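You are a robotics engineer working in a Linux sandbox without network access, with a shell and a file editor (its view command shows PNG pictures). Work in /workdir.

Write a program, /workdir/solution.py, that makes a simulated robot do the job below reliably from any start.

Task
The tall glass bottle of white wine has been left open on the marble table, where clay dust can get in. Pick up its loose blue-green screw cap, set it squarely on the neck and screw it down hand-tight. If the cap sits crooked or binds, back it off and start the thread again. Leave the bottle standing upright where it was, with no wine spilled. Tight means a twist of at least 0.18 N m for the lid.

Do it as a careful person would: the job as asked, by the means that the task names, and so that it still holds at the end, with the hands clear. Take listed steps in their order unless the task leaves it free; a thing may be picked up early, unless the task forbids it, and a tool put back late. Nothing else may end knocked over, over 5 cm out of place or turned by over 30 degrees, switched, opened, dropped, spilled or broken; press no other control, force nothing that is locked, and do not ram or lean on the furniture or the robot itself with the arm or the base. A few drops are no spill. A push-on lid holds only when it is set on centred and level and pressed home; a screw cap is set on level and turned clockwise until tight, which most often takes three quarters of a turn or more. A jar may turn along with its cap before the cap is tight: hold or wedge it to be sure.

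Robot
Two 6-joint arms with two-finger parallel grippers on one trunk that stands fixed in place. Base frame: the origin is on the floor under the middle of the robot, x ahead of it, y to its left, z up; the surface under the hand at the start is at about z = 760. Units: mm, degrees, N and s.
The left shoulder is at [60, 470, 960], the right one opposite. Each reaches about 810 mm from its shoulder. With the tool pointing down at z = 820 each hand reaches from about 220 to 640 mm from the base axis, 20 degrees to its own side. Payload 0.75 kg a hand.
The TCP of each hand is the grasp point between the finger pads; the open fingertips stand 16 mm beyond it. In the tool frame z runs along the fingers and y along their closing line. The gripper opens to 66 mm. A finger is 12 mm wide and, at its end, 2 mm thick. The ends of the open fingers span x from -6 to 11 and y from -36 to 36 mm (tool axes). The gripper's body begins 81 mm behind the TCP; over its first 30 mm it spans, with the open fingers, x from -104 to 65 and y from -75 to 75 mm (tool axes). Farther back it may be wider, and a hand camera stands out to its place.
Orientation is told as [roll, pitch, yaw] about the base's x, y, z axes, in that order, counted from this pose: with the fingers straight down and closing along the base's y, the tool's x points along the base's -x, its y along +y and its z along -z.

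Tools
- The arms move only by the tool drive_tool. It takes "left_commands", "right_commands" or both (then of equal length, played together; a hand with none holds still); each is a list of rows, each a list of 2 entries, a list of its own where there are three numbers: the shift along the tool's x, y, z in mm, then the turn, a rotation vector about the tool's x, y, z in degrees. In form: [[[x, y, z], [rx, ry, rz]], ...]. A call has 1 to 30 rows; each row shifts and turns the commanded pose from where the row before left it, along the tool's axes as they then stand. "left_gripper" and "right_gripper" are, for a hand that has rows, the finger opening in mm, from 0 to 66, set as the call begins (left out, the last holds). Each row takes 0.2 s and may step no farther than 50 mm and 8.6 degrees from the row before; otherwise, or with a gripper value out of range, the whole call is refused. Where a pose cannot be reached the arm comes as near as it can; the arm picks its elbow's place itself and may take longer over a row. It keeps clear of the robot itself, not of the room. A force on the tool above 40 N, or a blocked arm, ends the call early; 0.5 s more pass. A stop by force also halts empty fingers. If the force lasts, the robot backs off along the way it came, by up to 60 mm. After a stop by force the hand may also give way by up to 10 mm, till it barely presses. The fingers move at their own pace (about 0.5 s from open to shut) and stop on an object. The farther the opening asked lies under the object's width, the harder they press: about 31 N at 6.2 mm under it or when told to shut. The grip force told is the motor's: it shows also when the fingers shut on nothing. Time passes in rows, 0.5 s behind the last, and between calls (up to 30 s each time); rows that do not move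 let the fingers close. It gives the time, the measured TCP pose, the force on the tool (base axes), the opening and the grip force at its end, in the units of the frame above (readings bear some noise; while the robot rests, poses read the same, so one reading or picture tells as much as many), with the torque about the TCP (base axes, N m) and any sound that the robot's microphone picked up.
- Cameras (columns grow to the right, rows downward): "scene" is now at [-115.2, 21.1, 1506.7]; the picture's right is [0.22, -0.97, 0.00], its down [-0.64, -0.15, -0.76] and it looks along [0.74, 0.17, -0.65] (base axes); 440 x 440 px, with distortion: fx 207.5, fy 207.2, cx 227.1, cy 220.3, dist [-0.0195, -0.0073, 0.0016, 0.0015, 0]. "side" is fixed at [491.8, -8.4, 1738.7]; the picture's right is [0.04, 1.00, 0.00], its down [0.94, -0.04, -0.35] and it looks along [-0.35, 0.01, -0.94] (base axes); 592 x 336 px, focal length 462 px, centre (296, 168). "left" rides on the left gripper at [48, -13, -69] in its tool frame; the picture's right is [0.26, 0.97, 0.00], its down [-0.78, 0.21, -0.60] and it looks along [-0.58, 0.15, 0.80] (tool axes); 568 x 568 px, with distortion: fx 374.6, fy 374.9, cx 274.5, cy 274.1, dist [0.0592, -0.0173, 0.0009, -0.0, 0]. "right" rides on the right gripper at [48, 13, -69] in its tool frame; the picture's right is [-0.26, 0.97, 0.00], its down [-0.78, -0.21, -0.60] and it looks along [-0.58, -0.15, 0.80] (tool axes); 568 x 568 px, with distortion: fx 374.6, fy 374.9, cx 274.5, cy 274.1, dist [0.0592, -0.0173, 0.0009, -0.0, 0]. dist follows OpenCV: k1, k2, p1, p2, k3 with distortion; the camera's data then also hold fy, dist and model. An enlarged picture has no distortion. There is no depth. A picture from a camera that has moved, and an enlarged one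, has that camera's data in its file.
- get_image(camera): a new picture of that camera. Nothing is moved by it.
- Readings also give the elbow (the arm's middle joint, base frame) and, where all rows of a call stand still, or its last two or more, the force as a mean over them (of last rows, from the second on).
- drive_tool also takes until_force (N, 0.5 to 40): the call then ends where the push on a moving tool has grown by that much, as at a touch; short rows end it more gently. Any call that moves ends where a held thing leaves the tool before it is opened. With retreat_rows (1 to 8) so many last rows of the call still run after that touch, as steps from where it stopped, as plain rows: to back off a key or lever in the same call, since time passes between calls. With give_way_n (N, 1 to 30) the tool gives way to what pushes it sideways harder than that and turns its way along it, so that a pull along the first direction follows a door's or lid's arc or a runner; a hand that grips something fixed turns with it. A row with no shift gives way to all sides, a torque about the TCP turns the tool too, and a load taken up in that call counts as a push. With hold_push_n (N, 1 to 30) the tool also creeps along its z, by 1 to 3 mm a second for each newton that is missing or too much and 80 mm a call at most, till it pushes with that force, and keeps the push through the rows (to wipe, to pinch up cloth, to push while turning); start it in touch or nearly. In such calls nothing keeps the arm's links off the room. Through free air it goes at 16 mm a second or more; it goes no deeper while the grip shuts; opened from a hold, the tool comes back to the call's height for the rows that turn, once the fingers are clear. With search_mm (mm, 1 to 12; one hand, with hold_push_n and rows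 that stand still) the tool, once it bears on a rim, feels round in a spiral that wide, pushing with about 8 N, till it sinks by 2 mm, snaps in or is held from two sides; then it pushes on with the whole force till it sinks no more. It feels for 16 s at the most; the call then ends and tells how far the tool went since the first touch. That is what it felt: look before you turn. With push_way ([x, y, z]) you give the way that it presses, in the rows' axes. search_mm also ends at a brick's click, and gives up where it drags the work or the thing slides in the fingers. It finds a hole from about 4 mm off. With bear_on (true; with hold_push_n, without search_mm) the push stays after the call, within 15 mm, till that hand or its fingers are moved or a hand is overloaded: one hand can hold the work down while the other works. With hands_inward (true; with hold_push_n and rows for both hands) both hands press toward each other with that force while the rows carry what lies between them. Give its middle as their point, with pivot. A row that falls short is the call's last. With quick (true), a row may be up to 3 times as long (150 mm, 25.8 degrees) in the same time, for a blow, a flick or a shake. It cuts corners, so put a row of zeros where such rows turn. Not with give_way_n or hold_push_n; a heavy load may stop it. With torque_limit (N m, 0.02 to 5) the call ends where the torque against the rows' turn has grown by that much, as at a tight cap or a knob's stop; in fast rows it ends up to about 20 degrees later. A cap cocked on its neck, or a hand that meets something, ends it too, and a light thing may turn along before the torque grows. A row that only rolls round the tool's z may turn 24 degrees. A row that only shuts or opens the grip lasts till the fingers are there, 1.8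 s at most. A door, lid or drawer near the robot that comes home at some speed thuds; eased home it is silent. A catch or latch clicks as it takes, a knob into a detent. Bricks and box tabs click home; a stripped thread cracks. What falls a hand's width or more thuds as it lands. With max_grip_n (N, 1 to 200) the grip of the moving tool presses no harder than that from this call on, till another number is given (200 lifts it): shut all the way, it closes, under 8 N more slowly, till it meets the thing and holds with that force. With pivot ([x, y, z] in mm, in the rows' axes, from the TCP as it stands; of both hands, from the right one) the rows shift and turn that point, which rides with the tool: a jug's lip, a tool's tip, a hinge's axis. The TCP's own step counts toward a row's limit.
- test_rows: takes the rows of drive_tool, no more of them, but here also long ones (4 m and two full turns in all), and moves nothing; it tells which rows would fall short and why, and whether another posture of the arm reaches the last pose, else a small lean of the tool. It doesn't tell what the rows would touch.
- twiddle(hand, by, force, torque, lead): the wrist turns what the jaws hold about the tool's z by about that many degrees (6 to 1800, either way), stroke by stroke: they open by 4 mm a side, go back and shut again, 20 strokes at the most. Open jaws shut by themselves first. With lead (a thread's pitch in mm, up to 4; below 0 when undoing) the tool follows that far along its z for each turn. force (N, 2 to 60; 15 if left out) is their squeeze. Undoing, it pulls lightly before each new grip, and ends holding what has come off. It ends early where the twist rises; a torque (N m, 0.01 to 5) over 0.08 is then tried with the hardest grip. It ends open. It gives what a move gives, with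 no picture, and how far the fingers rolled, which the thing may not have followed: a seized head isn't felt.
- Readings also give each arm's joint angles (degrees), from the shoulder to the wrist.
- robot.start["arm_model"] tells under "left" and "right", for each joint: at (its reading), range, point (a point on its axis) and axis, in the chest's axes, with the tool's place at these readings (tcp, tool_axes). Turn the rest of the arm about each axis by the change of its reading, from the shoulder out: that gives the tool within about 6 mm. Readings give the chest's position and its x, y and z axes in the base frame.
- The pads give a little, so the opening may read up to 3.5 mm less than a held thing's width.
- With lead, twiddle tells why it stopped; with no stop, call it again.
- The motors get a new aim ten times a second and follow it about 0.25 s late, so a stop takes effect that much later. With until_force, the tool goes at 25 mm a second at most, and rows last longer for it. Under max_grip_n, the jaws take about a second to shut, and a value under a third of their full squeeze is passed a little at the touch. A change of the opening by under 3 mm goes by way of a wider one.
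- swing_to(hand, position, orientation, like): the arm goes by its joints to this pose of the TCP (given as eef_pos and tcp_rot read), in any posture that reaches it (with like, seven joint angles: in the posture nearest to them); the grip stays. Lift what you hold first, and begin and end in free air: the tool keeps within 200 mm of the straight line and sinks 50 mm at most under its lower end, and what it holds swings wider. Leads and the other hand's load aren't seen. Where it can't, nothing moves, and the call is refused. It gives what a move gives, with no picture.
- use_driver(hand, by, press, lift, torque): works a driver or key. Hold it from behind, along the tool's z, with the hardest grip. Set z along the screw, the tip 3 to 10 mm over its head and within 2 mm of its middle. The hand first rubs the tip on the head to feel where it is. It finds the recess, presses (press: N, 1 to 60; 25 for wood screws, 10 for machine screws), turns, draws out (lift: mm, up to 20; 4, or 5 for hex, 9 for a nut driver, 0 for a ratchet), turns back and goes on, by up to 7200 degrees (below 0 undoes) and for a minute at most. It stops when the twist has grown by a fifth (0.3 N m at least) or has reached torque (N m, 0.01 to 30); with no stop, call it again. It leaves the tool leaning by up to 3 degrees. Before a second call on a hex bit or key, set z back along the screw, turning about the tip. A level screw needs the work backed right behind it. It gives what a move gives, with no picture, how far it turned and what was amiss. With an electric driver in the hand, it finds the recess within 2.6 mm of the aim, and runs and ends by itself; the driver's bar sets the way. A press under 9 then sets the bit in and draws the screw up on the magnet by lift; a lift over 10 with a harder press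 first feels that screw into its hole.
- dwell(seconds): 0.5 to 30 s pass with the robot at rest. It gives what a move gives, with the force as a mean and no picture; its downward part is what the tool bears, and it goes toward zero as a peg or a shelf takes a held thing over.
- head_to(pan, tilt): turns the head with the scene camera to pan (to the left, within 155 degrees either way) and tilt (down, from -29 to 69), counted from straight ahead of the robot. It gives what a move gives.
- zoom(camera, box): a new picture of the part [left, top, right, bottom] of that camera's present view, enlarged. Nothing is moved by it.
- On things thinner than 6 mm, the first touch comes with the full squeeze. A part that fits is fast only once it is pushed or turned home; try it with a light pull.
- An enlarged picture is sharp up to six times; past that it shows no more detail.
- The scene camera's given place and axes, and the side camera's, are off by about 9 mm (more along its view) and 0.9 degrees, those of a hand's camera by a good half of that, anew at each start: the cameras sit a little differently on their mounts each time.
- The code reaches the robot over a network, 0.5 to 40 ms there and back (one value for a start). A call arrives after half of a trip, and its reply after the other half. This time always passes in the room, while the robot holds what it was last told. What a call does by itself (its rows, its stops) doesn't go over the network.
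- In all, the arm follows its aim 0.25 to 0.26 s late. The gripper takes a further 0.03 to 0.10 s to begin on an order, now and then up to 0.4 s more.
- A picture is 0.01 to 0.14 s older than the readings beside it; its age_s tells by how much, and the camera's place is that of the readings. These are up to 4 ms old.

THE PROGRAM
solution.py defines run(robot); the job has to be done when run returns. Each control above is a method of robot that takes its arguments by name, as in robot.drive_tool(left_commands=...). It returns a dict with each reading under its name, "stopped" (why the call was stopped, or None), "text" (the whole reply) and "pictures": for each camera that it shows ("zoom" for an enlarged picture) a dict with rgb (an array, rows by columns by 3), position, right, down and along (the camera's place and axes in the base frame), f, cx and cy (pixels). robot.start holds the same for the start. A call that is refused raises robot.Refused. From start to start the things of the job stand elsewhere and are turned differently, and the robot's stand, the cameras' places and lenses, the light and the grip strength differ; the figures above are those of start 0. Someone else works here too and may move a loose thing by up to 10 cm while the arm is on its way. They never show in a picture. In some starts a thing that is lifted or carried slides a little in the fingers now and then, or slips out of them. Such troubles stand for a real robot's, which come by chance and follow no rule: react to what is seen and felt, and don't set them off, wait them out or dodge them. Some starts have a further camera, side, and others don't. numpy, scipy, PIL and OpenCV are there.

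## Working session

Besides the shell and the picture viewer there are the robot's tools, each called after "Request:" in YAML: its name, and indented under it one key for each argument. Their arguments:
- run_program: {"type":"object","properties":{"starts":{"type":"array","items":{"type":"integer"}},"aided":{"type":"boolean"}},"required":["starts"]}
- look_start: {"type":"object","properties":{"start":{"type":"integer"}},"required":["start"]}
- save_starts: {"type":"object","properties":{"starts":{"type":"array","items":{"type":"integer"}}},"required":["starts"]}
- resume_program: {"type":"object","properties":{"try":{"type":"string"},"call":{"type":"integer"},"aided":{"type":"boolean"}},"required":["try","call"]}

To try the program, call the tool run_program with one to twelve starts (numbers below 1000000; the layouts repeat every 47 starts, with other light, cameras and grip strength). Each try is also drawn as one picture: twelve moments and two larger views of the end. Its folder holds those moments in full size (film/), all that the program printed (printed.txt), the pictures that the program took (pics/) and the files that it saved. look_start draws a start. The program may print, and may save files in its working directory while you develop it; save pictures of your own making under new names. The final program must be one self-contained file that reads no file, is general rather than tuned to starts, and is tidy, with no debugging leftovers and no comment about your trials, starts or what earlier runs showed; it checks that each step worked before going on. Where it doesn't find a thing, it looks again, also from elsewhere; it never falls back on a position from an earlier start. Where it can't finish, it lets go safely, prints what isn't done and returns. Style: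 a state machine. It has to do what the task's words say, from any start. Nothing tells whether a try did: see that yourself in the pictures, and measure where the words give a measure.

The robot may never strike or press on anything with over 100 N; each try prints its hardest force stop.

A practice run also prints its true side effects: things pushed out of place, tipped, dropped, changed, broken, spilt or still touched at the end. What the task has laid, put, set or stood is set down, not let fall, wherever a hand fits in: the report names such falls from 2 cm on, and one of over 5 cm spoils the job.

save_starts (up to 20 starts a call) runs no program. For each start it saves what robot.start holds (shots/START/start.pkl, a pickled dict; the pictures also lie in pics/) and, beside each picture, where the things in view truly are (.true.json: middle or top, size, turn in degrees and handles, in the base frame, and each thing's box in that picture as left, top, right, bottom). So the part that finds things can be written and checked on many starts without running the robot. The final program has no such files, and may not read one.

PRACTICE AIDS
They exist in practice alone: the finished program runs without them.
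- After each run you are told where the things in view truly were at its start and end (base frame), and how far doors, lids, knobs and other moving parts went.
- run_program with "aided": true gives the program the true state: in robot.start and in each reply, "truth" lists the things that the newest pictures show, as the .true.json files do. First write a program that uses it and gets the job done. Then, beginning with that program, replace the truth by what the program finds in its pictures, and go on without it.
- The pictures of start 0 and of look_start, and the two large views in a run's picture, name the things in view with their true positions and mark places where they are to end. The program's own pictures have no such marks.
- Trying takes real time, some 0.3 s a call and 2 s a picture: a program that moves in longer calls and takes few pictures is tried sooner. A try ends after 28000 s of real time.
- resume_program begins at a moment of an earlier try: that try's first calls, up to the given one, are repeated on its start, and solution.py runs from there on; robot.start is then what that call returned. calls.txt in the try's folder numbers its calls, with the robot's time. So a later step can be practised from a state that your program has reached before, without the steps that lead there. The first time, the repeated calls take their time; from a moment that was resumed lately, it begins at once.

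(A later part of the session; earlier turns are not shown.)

```bash
cd /workdir && cat dev/p4_things.py dev/p5_vision.py
```

```text
# ---------------------------------------------------------------- the things

TABLE = 760.0
CAP_RADIUS, CAP_HEIGHT = 16.5, 24.0
BOTTLE_HEIGHT, FOOT_RADIUS = 296.0, 36.0
BOTTLE_PROFILE = np.array([(4, 39.3), (120, 39.4), (140, 37.0), (165, 30.3), (190, 24.3), (215, 17.8), (235, 14.0),
                           (274, 13.4), (292, 14.1)])
COLLAR_RADIUS, COLLAR_DEPTH = 15.2, 27.3
SEAT_DEPTH, SNUG_DEPTH, TIGHT_DEPTH = 17.2, 18.9, 20.2    # how far the cap covers the neck along its thread


def bottle_radius(height):
    return np.maximum(np.interp(height, *BOTTLE_PROFILE.T), 15.5)


@dataclass
class Body:
    """A round thing: the middle of its opening, its axis, and how well its outline matched a picture."""
    p: np.ndarray
    axis: np.ndarray = field(default_factory=UP.copy)
    match: float = 0.0

    def seen_from(self, pose):
        return Body(pose.inner(self.p), self.axis @ pose.R, self.match)

    def carried_by(self, pose):
        return Body(pose.outer(self.p), pose.R @ self.axis, self.match)

    @property
    def middle(self):
        return self.p + CAP_HEIGHT / 2 * self.axis

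    @property
    def tilt(self):
        return angle_between(self.axis, UP)


@dataclass
class Shape:
    """Edges of a round thing. Walls are (radius, height, radius, height). Rings are (radius, height, rounding, kind):
    "top" and "bottom" end the thing, a "ridge" shows on the camera's side, and so does a "lip" that ends it below."""
    walls: list
    rings: list
    spacing: float = 1.0

    def outline(self, body, eye):
        """Points on the edges seen from `eye`, the edges' directions and the outward directions there."""
        above = (eye - body.p) @ body.axis
        toward = eye - body.p - above * body.axis
        distance, toward = np.linalg.norm(toward), unit(toward)
        side, parts = np.cross(body.axis, toward), []
        for r0, h0, r1, h1 in self.walls:
            count = max(int(abs(h1 - h0) / self.spacing), 1)
            share, slope = (np.arange(count) + 0.5) / count, (r1 - r0) / (h1 - h0)
            r, h = r0 + (r1 - r0) * share, h0 + (h1 - h0) * share
            turn = np.arccos(np.clip((r - slope * (h - above)) / distance, -1, 1))
            parts += [np.c_[r, h, sign * turn, np.full((count, 3), (slope, 0, 1)), np.zeros(count)] for sign in (1, -1)]
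        for r, h, rounding, kind in self.rings:
            rim, end = np.arccos(min(r / distance, 1)), {"top": 1, "bottom": -1, "ridge": 0, "lip": -9}[kind]
            first, last = {"ridge": (-rim - 0.4, rim + 0.4), "lip": (0.3 - rim, rim - 0.3)}.get(
                kind, (rim, 2 * np.pi - rim) if end * (above - h) > 0 else (-rim, rim))
            count = int(np.pi * (r + rounding) / self.spacing)
            turn = first + (last - first) * (np.arange(count) + 0.5) / count
            grazing = unit(np.c_[np.full(count, abs(above - h)), end * np.abs(distance * np.cos(turn) - r)])
            parts.append(np.c_[(r, h) + rounding * grazing, turn, np.full((count, 4), (0, 1, 0, end))])
        r, h, turn, d_radius, d_turn, d_height, end = np.concatenate(parts).T[..., None]
        radial, around = np.cos(turn) * toward + np.sin(turn) * side, np.cos(turn) * side - np.sin(turn) * toward
        return body.p + r * radial + h * body.axis, d_radius * radial + d_turn * around + d_height * body.axis, \
            radial + end * body.axis


CAP_WALLS, CAP_TOP = [(15.6, 3.5, 15.6, 16.5), (15.9, 18.5, 15.9, 22)], (14.4, 22.3, 1.5, "top")
CAP = Shape(CAP_WALLS + [(15.45, -2, 15.45, 1)], [CAP_TOP, (14.4, -2.7, 0.9, "bottom")])
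CAP_ON_NECK = Shape(CAP.walls, [CAP_TOP, (15.0, -4.2, 0, "lip")])
CAP_ON_TABLE = Shape(CAP_WALLS, [CAP_TOP, (15.6, 0.2, 0, "bottom")])
NECK = Shape([(13.4, -46, 13.4, -30), (14.1, -16.5, 14.1, -4.5), (13.25, -23.5, 13.25, -19.5)],
             [(15.3, -25.5, 0, "ridge"), (13.4, -2.85, 0, "top")])
BOTTLE = Shape([(r0, h0 - BOTTLE_HEIGHT, r1, h1 - BOTTLE_HEIGHT) for (h0, r0), (h1, r1) in zip(BOTTLE_PROFILE, BOTTLE_PROFILE[1:])],
               NECK.rings + [(35, 4 - BOTTLE_HEIGHT, 4, "bottom")], 3.0)


# ---------------------------------------------------------------- vision

GOOD_MATCH, FAIR_MATCH = 0.4, 0.27    # for a thing in full view, and for a cap between the fingers


def sample(image, pixels):
    pixels = np.asarray(pixels, np.float32)
    return cv2.remap(image, pixels[..., 0], pixels[..., 1], cv2.INTER_LINEAR, borderMode=cv2.BORDER_REPLICATE)


def tealness(colours):
    """Near 1 on the cap's blue-green, about 0 on greys and lower on warm colours."""
    red, green, blue = np.moveaxis(colours, -1, 0)
    return ((green + blue) / 2 - 0.35 * np.abs(green - blue) - red) / (colours.max(-1) + 18)


def wine_likeness(colours):
    red, green, blue = np.moveaxis(colours, -1, 0)
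    return (np.minimum(red, green) - blue - np.abs(red - green)) / (colours.max(-1) + 18)


def edges_of(shape, body, view):
    """The shape's edge points, their pixels and the outward normals in the picture."""
    points, along, outward = shape.outline(body, view.pose.p)
    pixels = view.project(points)
    normals = unit(view.project(points + 0.1 * along) - pixels) @ [[0, 1], [-1, 0]]
    return points, pixels, normals * np.sign(((view.project(points + 0.1 * outward) - pixels) * normals).sum(1))[:, None]


class Edges:
    """How much a picture looks like an edge at given pixels, across given outward normals."""

    def __init__(self, view, blur, robot):
        self.view, self.blur, self.robot = view, max(blur, 0.8), robot.astype(np.float32)
        self.colours = cv2.GaussianBlur(view.rgb.astype(np.float32), (0, 0), self.blur)
        self.faint = 0.1 * np.percentile(self.colours[::4, ::4], 90) + 3

    def across(self, pixels, normals, distance):
        return sample(self.colours, pixels - distance * normals), sample(self.colours, pixels + distance * normals)

    def in_sight(self, pixels, normals):
        return self.view.shows(pixels, 2) * (1 - sample(self.robot, pixels - (2 * self.blur + 1) * normals))

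    def __call__(self, pixels, normals):
        inside, outside = self.across(pixels, normals, self.blur)
        step = np.linalg.norm(inside - outside, axis=-1)
        return step / (step + self.faint) * self.in_sight(pixels, normals) * self.likeness(pixels, normals)


class GlassEdges(Edges):
    """Glass is darker than what lies behind it, unless that is dark itself."""

    def likeness(self, pixels, normals):
        inside, outside = self.across(pixels, normals, 1.5 * self.blur)
        darker = (outside - inside).mean(-1) / self.faint
        return np.maximum(np.clip(0.6 + 2 * darker, 0.3, 1), np.clip(1.3 - outside.mean(-1) / (4 * self.faint), 0, 0.8))


class CapEdges(Edges):
    """The cap's colour lies on the inside only. Shade and the camera itself may tinge the rest with blue."""

    def __init__(self, view, blur, robot):
        super().__init__(view, blur, robot)
        teal = tealness(self.colours[::4, ::4])
        self.tinge = np.percentile(np.r_[0, np.maximum(teal[teal < 0.22], 0)], 70)

    def likeness(self, pixels, normals):
        inside, outside = map(tealness, self.across(pixels, normals, 2.2 * self.blur + 1))
        return np.clip((inside - outside - 0.02) / 0.12, 0, 1) * np.clip((0.13 + self.tinge - outside) / 0.1, 0.1, 1)


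def slide(shape, body, edges, reach, depth):
    """Places, up to `reach` mm across the view and `depth` mm along it, where the outline matches best."""
    view, found = edges.view, []
    eye, distance, span = view.pose.p, np.linalg.norm(body.p - view.pose.p), reach * view.scale(body.p)
    steps = np.linspace(-span, span, 2 * min(int(span / (1.3 * edges.blur)), 60) + 3)
    shifts = np.stack(np.meshgrid(steps, steps), -1).reshape(-1, 2)
    count = int(depth / (0.035 * distance) + 0.5)
    for farther in distance * (1 + 0.035 * np.arange(-count, count + 1)):
        _, pixels, normals = edges_of(shape, Body(eye + farther * unit(body.p - eye), body.axis), view)
        every = slice(None, None, max(len(pixels) // 60, 1))
        scores = edges(pixels[every, None] + shifts, normals[every, None]).mean(0)
        grid = scores.reshape(len(steps), -1)
        for best in np.flatnonzero((grid == ndimage.maximum_filter(grid, 5)) & (grid > 0.85 * grid.max())):
            found.append(Body(eye + farther * view.rays(view.project(body.p) + shifts[best])[0], body.axis, scores[best]))
    return sorted(found, key=lambda place: -place.match)


def fit(shape, body, levels, guess, sigma):
    """Refine a body's place and tilt on ever finer edges. `sigma`: how far x, y, z and tilt may be off the guess."""
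    prior, view = 1 / np.r_[sigma, sigma[3], sigma[3]] ** 2, levels[0].view
    for edges in np.repeat(levels, 3):
        scale, spread = view.scale(body.p), 1.6 * edges.blur
        points, pixels, normals = edges_of(shape, body, view)
        offsets = np.linspace(-2.4 * spread, 2.4 * spread, 21)
        strength = edges(pixels[:, None] + offsets[:, None] * normals[:, None], normals[:, None])
        peaks = (strength[:, 1:-1] >= strength[:, :-2]) & (strength[:, 1:-1] > strength[:, 2:])
        merit = peaks * strength[:, 1:-1] ** 2 * np.exp(-0.5 * (offsets[1:-1] / spread) ** 2)
        rows, best = np.arange(len(points)), merit.argmax(1)
        a, b, c = (strength[rows, best + i] for i in range(3))
        miss = offsets[best + 1] + (offsets[1] - offsets[0]) * np.clip((a - c) / np.minimum(2 * (a + c - 2 * b), -1e-6), -0.5, 0.5)
        weight = merit[rows, best] / (1 + (miss / spread) ** 2) / ((0.2 * scale) ** 2 + 0.5)
        gain = np.stack([((view.project(points + 0.1 * e) - pixels) * normals).sum(1) * 10 for e in np.eye(3)], 1)
        gain = np.c_[gain, np.radians(np.cross(points - body.p, gain))]
        off = np.r_[body.p - guess.p, turn_onto(guess.axis, body.axis)]
        step = np.linalg.solve(np.diag(prior) + gain.T * weight @ gain, gain.T @ (weight * miss) - prior * off)
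        shown = max(edges.in_sight(pixels[:, None], normals[:, None]).sum(), 0.6 * len(points))
        body = Body(body.p + step[:3], rot(step[3:]) @ body.axis, np.sqrt(merit[rows, best]).sum() / shown)
    return body


def locate(shape, view, guess, reach, tilt=1.0, height=None):
    """The best fit of a shape within `reach` mm of a guess, which may be off by about `tilt` and `height`."""
    scale, kind = view.scale(guess.p), GlassEdges if shape in (BOTTLE, NECK) else CapEdges
    if not view.shows(view.project(guess.p), -reach * scale - 0.3 * view.size[0]) or scale > 25:
        return Body(guess.p, guess.axis)
    robot = view.robot_mask(max(5 * scale, 3))
    levels = [kind(view, blur * shape.spacing * scale, robot) for blur in (0.55, 0.3, 0.15)]
    sigma = np.array([0.6 * reach, 0.6 * reach, height or 0.6 * reach, tilt])
    depth = 1.5 / np.linalg.norm(unit(guess.p - view.pose.p) / sigma[:3])
    starts = slide(shape, guess, levels[0], reach, depth)[:4] or [guess]
    return max((fit(shape, start, levels, guess, sigma) for start in starts), key=lambda body: body.match)


def depth_on_neck(cap, view):
    """How far a cap covers the neck, by the dark band of the bottle's collar under it. None without such a band."""
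    toward, depths = azimuth(view.pose.p - cap.p), np.arange(-8, 31, 0.2)
    arc = cap.p + COLLAR_RADIUS * np.array([heading(toward + turn) for turn in np.linspace(-70, 70, 41)])
    green = cv2.GaussianBlur(view.rgb[..., 1].astype(np.float32), (0, 0), 1)
    light = np.log(sample(green, view.project(arc + (depths[:, None, None] - COLLAR_DEPTH) * UP)) + 10).mean(1)
    light = ndimage.uniform_filter1d(light, 9)
    darker = np.minimum(light[:-24], light[24:]) - light[12:-12]
    return depths[12 + darker.argmax()] if darker.max() > 0.2 else None


def bottle_places(view):
    """Where on the table a picture shows the bottle's outline round the wine's colour, the likeliest first."""
    edges, found = GlassEdges(view, 1.0, view.robot_mask(7)), []
    wine = np.clip(wine_likeness(edges.colours) / 0.3, 0, 1)
    offsets = np.array(list(itertools.product(np.arange(-48, 50, 6), np.arange(-48, 50, 4), [0])))
    for x, y in itertools.product(range(150, 700, 100), range(-500, 550, 100)):
        mouth = np.array([x, y, TABLE + BOTTLE_HEIGHT])
        points, _, normals = edges_of(BOTTLE, Body(mouth), view)
        scores = edges(view.project(points[::4, None] + offsets), normals[::4, None]).mean(0)
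        core = mouth - np.outer(np.linspace(0.6, 0.75, 4) * BOTTLE_HEIGHT, UP)
        scores *= 0.4 + 0.6 * sample(wine, view.project(core[:, None] + offsets)).mean(0)
        found.append(Body(mouth + offsets[scores.argmax()], match=scores.max()))
    return sorted(found, key=lambda place: -place.match)


def holds_wine(bottle, view):
    """Whether a fair part of the bottle's belly has the wine's colour."""
    side = unit(np.cross(bottle.p - view.pose.p, UP))
    belly = bottle.p - np.linspace(0.6, 0.9, 12)[:, None, None] * BOTTLE_HEIGHT * UP + np.linspace(-20, 20, 5)[:, None] * side
    colours = sample(cv2.GaussianBlur(view.rgb.astype(np.float32), (0, 0), 2), view.project(belly))
    return (wine_likeness(colours) > 0.12).mean() > 0.22


def teal_spots(view):
    """Middle pixel and area of each patch in the cap's colour, the largest first."""
    colours = cv2.GaussianBlur(view.rgb.astype(np.float32), (0, 0), 1.0)
    teal = (tealness(colours) > 0.3) & (np.abs(colours[..., 1] - colours[..., 2]) < 0.28 * colours.max(-1))
    labels, count = ndimage.label(ndimage.binary_fill_holes(ndimage.binary_opening(teal, iterations=2)))
    spots = [(np.argwhere(labels == n).mean(0)[::-1], (labels == n).sum()) for n in range(1, count + 1)]
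    return sorted(spots, key=lambda spot: -spot[1])


def cap_places(view):
    """Where on the table a picture shows a patch of the cap's colour and size, the likeliest first."""
    found = []
    for pixel, area in teal_spots(view):
        middle = view.at_height(pixel, TABLE + CAP_HEIGHT / 2)
        share = area / (2 * CAP_RADIUS * view.scale(middle)) ** 2
        if 0.15 < share < 2.2 and 50 < middle[0] < 800 and abs(middle[1]) < 800:
            found.append(Body(middle - CAP_HEIGHT / 2 * UP, match=-abs(np.log(share / 0.8))))
    return sorted(found, key=lambda place: -place.match)


def fused(measurements):
    """One vector from several, each given with its line of sight and its errors sideways, upward and along that."""
    total, weighted = np.zeros((3, 3)), np.zeros(3)
    for value, sight, sigma in measurements:
        sideways = unit(np.cross(sight, UP))
        axes = np.array([sideways, np.cross(sideways, unit(sight)), unit(sight)]) / np.array(sigma)[:, None]
        total, weighted = total + axes.T @ axes, weighted + axes.T @ axes @ value
    return np.linalg.solve(total, weighted)
```

```bash
cd /workdir && cat dev/p1_geom.py dev/p3_rig.py
```

```text
import copy
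import itertools
from collections import Counter
from dataclasses import dataclass, field

import cv2
import numpy as np
from scipy import ndimage, sparse
from scipy.optimize import least_squares
from scipy.spatial import KDTree
from scipy.spatial.transform import Rotation

UP = np.array([0.0, 0.0, 1.0])
FINGERS_DOWN = np.diag([-1.0, 1.0, -1.0])
JOINTS = [0, 1, 3, 4, 5, 6]
HANDS = ("left", "right")


# ---------------------------------------------------------------- geometry

def unit(v):
    v = np.asarray(v, float)
    return v / np.maximum(np.linalg.norm(v, axis=-1, keepdims=True), 1e-12)


def rot(vector):
    """Rotation matrix of a rotation vector in degrees."""
    return cv2.Rodrigues(np.radians(np.asarray(vector, float)))[0]


def rotvec(matrix):
    return Rotation.from_matrix(matrix).as_rotvec(degrees=True)


def angle_between(a, b):
    return float(np.degrees(np.arccos(np.clip(unit(a) @ unit(b), -1, 1))))


def azimuth(v):
    return float(np.degrees(np.arctan2(v[1], v[0])))


def heading(degrees):
    return np.array([np.cos(np.radians(degrees)), np.sin(np.radians(degrees)), 0.0])


def wrap(degrees):
    return (degrees + 180.0) % 360.0 - 180.0


def turn_onto(a, b):
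    """The shortest rotation vector that turns the direction a onto b."""
    return unit(np.cross(a, b)) * angle_between(a, b)


def leaning(towards, lean):
    """Tool axes with the fingers raised by `lean` from straight down to the compass way `towards`."""
    return rot([0, 0, towards]) @ rot([0, -lean, 0]) @ FINGERS_DOWN


def skew(v):
    out = np.zeros(v.shape[:-1] + (3, 3))
    out[..., 0, 1], out[..., 0, 2], out[..., 1, 2] = -v[..., 2], v[..., 1], -v[..., 0]
    return out - np.swapaxes(out, -1, -2)


@dataclass
class Pose:
    p: np.ndarray
    R: np.ndarray

    def __mul__(self, other):
        return Pose(self.p + self.R @ other.p, self.R @ other.R)

    def inverse(self):
        return Pose(-self.R.T @ self.p, self.R.T)

    def outer(self, points):
        return np.asarray(points, float) @ self.R.T + self.p

    def inner(self, points):
        return (np.asarray(points, float) - self.p) @ self.R

    def shifted(self, by):
        return Pose(self.p + by, self.R)

    def turned(self, vector, about):
        turn = rot(vector)
        return Pose(about + turn @ (self.p - about), turn @ self.R)

    def minus(self, other):
        """Shift (mm) and turn (degrees), in base axes, that lead from `other` to this pose."""
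        return np.r_[self.p - other.p, rotvec(self.R @ other.R.T)]

    def plus(self, step):
        return Pose(self.p + step[:3], rot(step[3:]) @ self.R)


class View:
    """A picture with its lens and the pose of its camera."""

    def __init__(self, camera, picture, joints=None):
        self.camera, self.joints, self.rgb = camera, joints, picture["rgb"]
        self.f = float(picture["f"])
        self.K = np.array([[self.f, 0, picture["cx"] - 0.5],
                           [0, picture.get("fy", self.f), picture["cy"] - 0.5], [0, 0, 1]])
        self.dist = np.array(picture.get("dist", np.zeros(5)), float)
        u, _, vt = np.linalg.svd(np.array([picture["right"], picture["down"], picture["along"]]).T)
        self.told = self.pose = Pose(np.array(picture["position"], float), u @ vt)
        self.size = np.array(self.rgb.shape[1::-1])

    def project(self, points):
        """Pixels of base-frame points; what lies far outside the lens's field lands far off the picture."""
        local = self.pose.inner(points)
        x = local[..., :2] / np.maximum(local[..., 2:], 1e-3)
        r2 = np.minimum((x * x).sum(-1, keepdims=True), 2.5)
        k1, k2, p1, p2, k3 = self.dist
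        tangential = np.array([p2, p1])
        x = x * (1 + r2 * (k1 + r2 * (k2 + r2 * k3)) + 2 * np.clip(x @ tangential, -0.1, 0.1)[..., None]) + r2 * tangential
        return np.clip(x * self.K.diagonal()[:2] + self.K[:2, 2], -3e4, 3e4)

    def normalised(self, pixels):
        return cv2.undistortPoints(np.asarray(pixels, float).reshape(-1, 1, 2), self.K, self.dist)[:, 0]

    def rays(self, pixels):
        x = self.normalised(pixels)
        return unit(np.c_[x, np.ones(len(x))] @ self.pose.R.T)

    def at_height(self, pixel, z):
        ray = self.rays(pixel)[0]
        return self.pose.p + ray * (z - self.pose.p[2]) / min(ray[2], -1e-3)

    def shows(self, pixels, margin=0):
        return ((pixels >= margin) & (pixels <= self.size - 1 - margin)).all(-1)

    def scale(self, point):
        """Pixels per mm at a point."""
        return self.f / max(self.pose.inner(point)[2], 1.0)

    def robot_mask(self, width):
        """The near-black patches at least `width` pixels wide: fingers, arms and the robot's stand."""
        dark = (self.rgb.max(2) < 75) & (np.ptp(self.rgb, axis=2) < 28)
        return cv2.morphologyEx(dark.astype(np.uint8), cv2.MORPH_OPEN, np.ones((int(width) | 1,) * 2))


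class Chain:
    """Kinematics of one arm: three joints that place the wrist and three that meet in it."""

    def __init__(self, model, chest):
        self.axes = unit(np.array(model["axis"])[JOINTS] @ chest.R.T)
        self.points = chest.outer(np.array(model["point"])[JOINTS])
        self.home = chest * Pose(np.array(model["tcp"]), Rotation.from_matrix(np.array(model["tool_axes"]).T).as_matrix())
        self.home, self.axes, self.points = self.frames(-np.array(model["at"])[JOINTS])
        self.limits = np.array(model["range"])[JOINTS]
        self.shoulder, elbow, wrist = self.points[[1, 2, 4]]
        self.upper, self.fore = np.linalg.norm(elbow - self.shoulder), np.linalg.norm(wrist - elbow)
        self.hand = np.linalg.norm(self.home.p - wrist)
        self.crook = angle_between(elbow - self.shoulder, wrist - elbow)

    def frames(self, q):
        """The tool's pose and each joint's axis and point at the joint angles q."""
        link, axes, points = Pose(np.zeros(3), np.eye(3)), [], []
        for axis, point, angle in zip(self.axes, self.points, q):
            axes.append(link.R @ axis)
            points.append(link.outer(point))
            turn = rot(axis * angle)
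            link = link * Pose(point - turn @ point, turn)
        return link * self.home, np.array(axes), np.array(points)

    def pose(self, q):
        return self.frames(q)[0]

    def jacobian(self, q, at=None):
        tool, axes, points = self.frames(q)
        return np.r_[np.radians(np.cross(axes, (tool.p if at is None else at) - points)).T, axes.T]

    def spare_reach(self, pose):
        return self.upper + self.fore - np.linalg.norm(pose.p - self.hand * pose.R[:, 2] - self.shoulder)

    def solutions(self, pose):
        """Elbow-up joint angles for a pose: one set for each way of bending the wrist."""
        reach = pose.p - self.hand * pose.R[:, 2] - self.shoulder
        span = np.linalg.norm(reach)
        if not 100 < span < self.upper + self.fore:
            return []
        at_shoulder, at_wrist = (np.degrees(np.arccos((a * a + span * span - b * b) / (2 * a * span)))
                                 for a, b in ((self.upper, self.fore), (self.fore, self.upper)))
        q = np.zeros(6)
        q[:3] = (azimuth(reach) * self.axes[0, 2], angle_between(reach, UP) - at_shoulder - self.crook,
                 at_shoulder + at_wrist + self.crook)
        straight, axes, _ = self.frames(q)
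        basis = np.array([np.cross(axes[4], axes[3]), axes[4], axes[3]]).T
        turn = basis.T @ pose.R @ straight.R.T @ basis
        roll, bend, spin = np.degrees([np.arctan2(turn[1, 2], turn[0, 2]), np.arccos(np.clip(turn[2, 2], -1, 1)),
                                       np.arctan2(turn[2, 1], -turn[2, 0])])
        sense = np.sign(axes[3] @ axes[5])
        both = [np.r_[q[:3], wrap(np.array([roll + flip, side * bend, sense * (spin + flip)]))]
                for side, flip in ((1, 0), (-1, 180))]
        return [s for s in both if (s > self.limits[:, 0] + 3).all() and (s < self.limits[:, 1] - 3).all()]

    def nearest(self, pose, like):
        return min(self.solutions(pose), key=lambda q: np.abs(q - like).sum(), default=None)


# ---------------------------------------------------------------- the robot

OUT_OF_REACH = "out of reach"


class Trouble(Exception):
    """A step did not work out."""


class Arm:
    """One arm in terms of true tool poses. Its commands lead each joint by what friction holds it back."""

    def __init__(self, rig, name):
        self.rig, self.name, self.chain = rig, name, rig.chains[name]
        self.command = self.told()
        self.learned = np.zeros((2, 6))
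        self.shut = False

    def read(self, what):
        return np.array(self.rig.reading[f"{self.name}_{what}"])

    def told(self):
        turn = Rotation.from_euler("xyz", self.read("tcp_rot"), degrees=True).as_matrix()
        return Pose(self.read("eef_pos"), turn @ FINGERS_DOWN)

    def joints(self):
        return self.read("joint angles")[JOINTS]

    def opening(self):
        return float(self.read("gripper_width"))

    def grips(self):
        return self.shut and self.opening() > 15

    def offsets(self):
        return self.rig.calibration.offsets(self.name)

    def tool(self):
        return self.rig.calibration.true(self.name, self.joints(), self.told())

    def posture(self, told=None):
        """True joint angles, finer than their readings, for the told pose or one near it."""
        q = self.joints()
        for _ in range(2):
            miss = (told or self.told()).minus(self.chain.pose(q))
            q = q + np.linalg.lstsq(np.r_[self.chain.jacobian(q), 0.03 * np.eye(6)], np.r_[miss, np.zeros(6)], rcond=None)[0]
        return q + self.offsets()

    def postures(self, poses):
        """True joint angles along true poses, each nearest to the one before."""
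        out, q = [], self.posture()
        for pose in poses:
            q = self.chain.nearest(pose, q)
            if q is None:
                raise Trouble(f"the {self.name} arm cannot reach {np.round(pose.p)}")
            out.append(q)
        return out

    def leads(self, q):
        """How far a command must lead each joint to move it down (first row) or up (second row)."""
        lever = np.hypot(*(self.chain.frames(q)[2][4] - self.chain.shoulder)[:2]) - 250
        middle, half = [0, -0.0035 * lever, -0.1, 0, 0, 0], [0.15, 0.8 + 0.0017 * lever, 0.5, 0.2, 0.3, 0.2]
        return middle + np.outer([-1, 1], half) + self.learned

    def aims(self, route, speed):
        """Aims through true postures at `speed` mm a row, and the sense in which each joint moves last."""
        q, aims, sense = self.posture(), [], np.zeros(6, int)
        lead = self.posture(self.command) - q
        for goal in route:
            fine = [self.chain.pose(between) for between in np.linspace(q, goal, 9)]
            steps = 8 * np.array([b.minus(a) for a, b in zip(fine, fine[1:])])
            count = max(np.linalg.norm(steps[:, :3], axis=1).max() / speed, np.abs(goal - q).max() / 9,
                        np.linalg.norm(steps[:, 3:], axis=1).max() / min(7.0, 0.4 * speed + 2))
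            moving = np.abs(goal - q) > 0.02
            sense[moving] = np.sign(goal - q)[moving]
            for between in np.linspace(q, goal, int(count) + 2)[1:]:
                lead = np.where(sense, np.choose(sense > 0, self.leads(between)), lead)
                aims.append(self.chain.pose(between + lead - self.offsets()))
            q = goal
        return aims, sense

    def rows(self, aims):
        rows, last = [], self.command
        for aim in aims:
            way = aim.minus(last)
            count = int(max(np.linalg.norm(way[:3]) / 48, np.linalg.norm(way[3:]) / 8.3)) + 1
            poses = [last.plus(way * share) for share in np.linspace(0, 1, count + 1)]
            steps = [a.inverse() * b for a, b in zip(poses, poses[1:])]
            rows += [[step.p.tolist(), rotvec(step.R).tolist()] for step in steps]
            last = aim
        return rows

    def drive(self, aims, **options):
        """Play aims (poses as the motors count them). Returns why it stopped, if it did."""
        return self.rig.drive({self: aims}, **options)

    def go(self, route, speed=30.0, learn=0.0):
        """Move through true postures; `learn` is the share of the last miss that is put down to friction."""
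        aims, sense = self.aims(route, speed)
        before, stopped = self.posture(), self.drive(aims)
        if stopped and stopped != OUT_OF_REACH:
            raise Trouble(f"the {self.name} arm was stopped: {stopped}")
        if not stopped:
            miss = (route[-1] - self.posture()) * sense
            miss = np.where(np.abs(self.posture() - before) < 0.05, np.maximum(miss, 0.15), miss)
            self.learned[(sense > 0).astype(int), range(6)] += learn * sense * np.clip(miss, -0.8, 0.8)
            self.learned = np.clip(self.learned, -1.2, 1.2)
        return stopped

    def swing(self, route):
        """Go by the joints. Past a straight wrist the robot has to find its own way."""
        if self.go(route, learn=0.5):
            q = route[-1] - self.offsets()
            aim = self.chain.pose(q)
            turn = Rotation.from_matrix(aim.R @ FINGERS_DOWN).as_euler("xyz", degrees=True)
            stopped = self.rig.call("swing_to", hand=self.name, position=aim.p.tolist(), orientation=turn.tolist(),
                                    like=np.insert(q, 2, 0.0).tolist())["stopped"]
            self.command = self.told() if stopped else aim
            if stopped:
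                raise Trouble(f"the {self.name} arm was stopped: {stopped}")

    def line(self, goal, speed=15.0, learn=0.5):
        """Go straight to a true pose."""
        start = self.tool()
        way = goal.minus(start)
        count = int(max(np.linalg.norm(way[:3]) / speed, np.linalg.norm(way[3:]) / 5)) + 1
        route = self.postures([start.plus(way * share) for share in np.linspace(0, 1, count + 1)[1:]])
        self.go(route, 1.6 * speed + 8, learn)

    def correct(self, goal, height, learn=0.7):
        """One small move toward a true pose. The sticky lifting joints rest while the height is good enough."""
        q, miss = self.posture(), goal.minus(self.tool())
        weights = np.array([3, 3, 1.5 if abs(miss[2]) > height else 0.2, 1.2, 1.2, 1.2])
        jacobian, free = self.chain.jacobian(q) * weights[:, None], np.ones(6)
        for least in (0, 0.06, 0.06):
            step = np.linalg.lstsq(np.r_[jacobian * free, 0.3 * np.eye(6)], np.r_[miss * weights, np.zeros(6)], rcond=None)[0]
            free *= np.abs(step) > least * np.array([0.5, 2, 2.5, 1.5, 1.5, 3])
        self.go([q + step * free], 8.0, learn)

    def settle(self, goal, across=0.7, height=1.5, tries=8):
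        """Correct the command until the tool stands at a true pose. Returns what is missing."""
        for _ in range(tries):
            miss = goal.minus(self.tool())
            if np.hypot(*miss[:2]) < across and abs(miss[2]) < height and np.linalg.norm(miss[3:]) < 1.5:
                break
            self.correct(goal, height)
        return goal.minus(self.tool())

    def ease(self):
        """Stop straining against friction and against what the hand holds or touches."""
        q = self.posture()
        self.drive([self.chain.pose(q + self.leads(q).mean(0) - self.offsets())])

    def grip(self, opening):
        """Set the fingers and wait for them. Returns the opening that they reach."""
        self.shut = opening == 0
        self.drive([self.command] * 3, **{f"{self.name}_gripper": opening})
        return self.opening()


class Rig:
    """The robot's arms, cameras and latest readings."""

    def __init__(self, robot):
        self.robot, self.reading = robot, dict(robot.start)
        chest = Pose(np.array(self.reading["chest position"]), np.array(self.reading["chest axes"]).T)
        self.chains = {hand: Chain(self.reading["arm_model"][hand], chest) for hand in HANDS}
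        self.calibration = Calibration(self.chains)
        self.arms = {hand: Arm(self, hand) for hand in HANDS}
        self.lenses = {}

    def call(self, control, **arguments):
        reply = getattr(self.robot, control)(**arguments)
        self.reading.update(reply)
        return reply

    def _view(self, camera, picture):
        view = View(camera, picture, self.arms[camera].joints() if camera in HANDS else None)
        view.pose = self.calibration.camera_pose(view)
        return view

    def look(self, camera):
        view = self._view(camera, self.call("get_image", camera=camera)["pictures"][camera])
        self.lenses[camera] = view, self.arms[camera].told() if camera in HANDS else None
        return view

    def lens(self, camera):
        """The camera's whole field as it stands now, with an old picture in it."""
        view, tool = self.lenses[camera]
        view = copy.copy(view)
        if camera in HANDS:
            view.told, view.joints = self.arms[camera].told() * tool.inverse() * view.told, self.arms[camera].joints()
        view.pose = self.calibration.camera_pose(view)
        return view

    def zoom(self, camera, points, margin):
        """An enlarged picture of some points and `margin` mm round them."""
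        lens, points = self.lens(camera), np.atleast_2d(points)
        pixels = np.clip(lens.project(points), 0, lens.size)
        half = np.ptp(pixels, axis=0).max() / 2 + margin * lens.scale(points.mean(0))
        half = np.clip(half, lens.size.max() / 12, lens.size.min() / 2 - 1)
        middle = np.clip((pixels.min(0) + pixels.max(0)) / 2, half + 0.5, lens.size - half - 0.5)
        box = np.r_[middle - half, middle + half].tolist()
        return self._view(camera, self.call("zoom", camera=camera, box=box)["pictures"]["zoom"])

    def turn_head(self, pan, tilt):
        self.call("head_to", pan=pan, tilt=tilt)
        self.look("scene")

    def drive(self, aims, **options):
        """Play the aims of one arm or of both. Returns why it stopped, if it did."""
        rows = {arm: arm.rows(path) for arm, path in aims.items()}
        length, stopped = max(map(len, rows.values())), None
        for first in range(0, length, 30):
            part = {f"{arm.name}_commands": (own + [[[0, 0, 0], [0, 0, 0]]] * (length - len(own)))[first:first + 30]
                    for arm, own in rows.items()}
            reply = self.call("drive_tool", **part, **options)
            stopped = reply["stopped"] or (OUT_OF_REACH if OUT_OF_REACH in reply["text"] else None)
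            if stopped:
                break
        for arm, path in aims.items():
            arm.command = arm.told() if stopped else path[-1]
        return stopped
```

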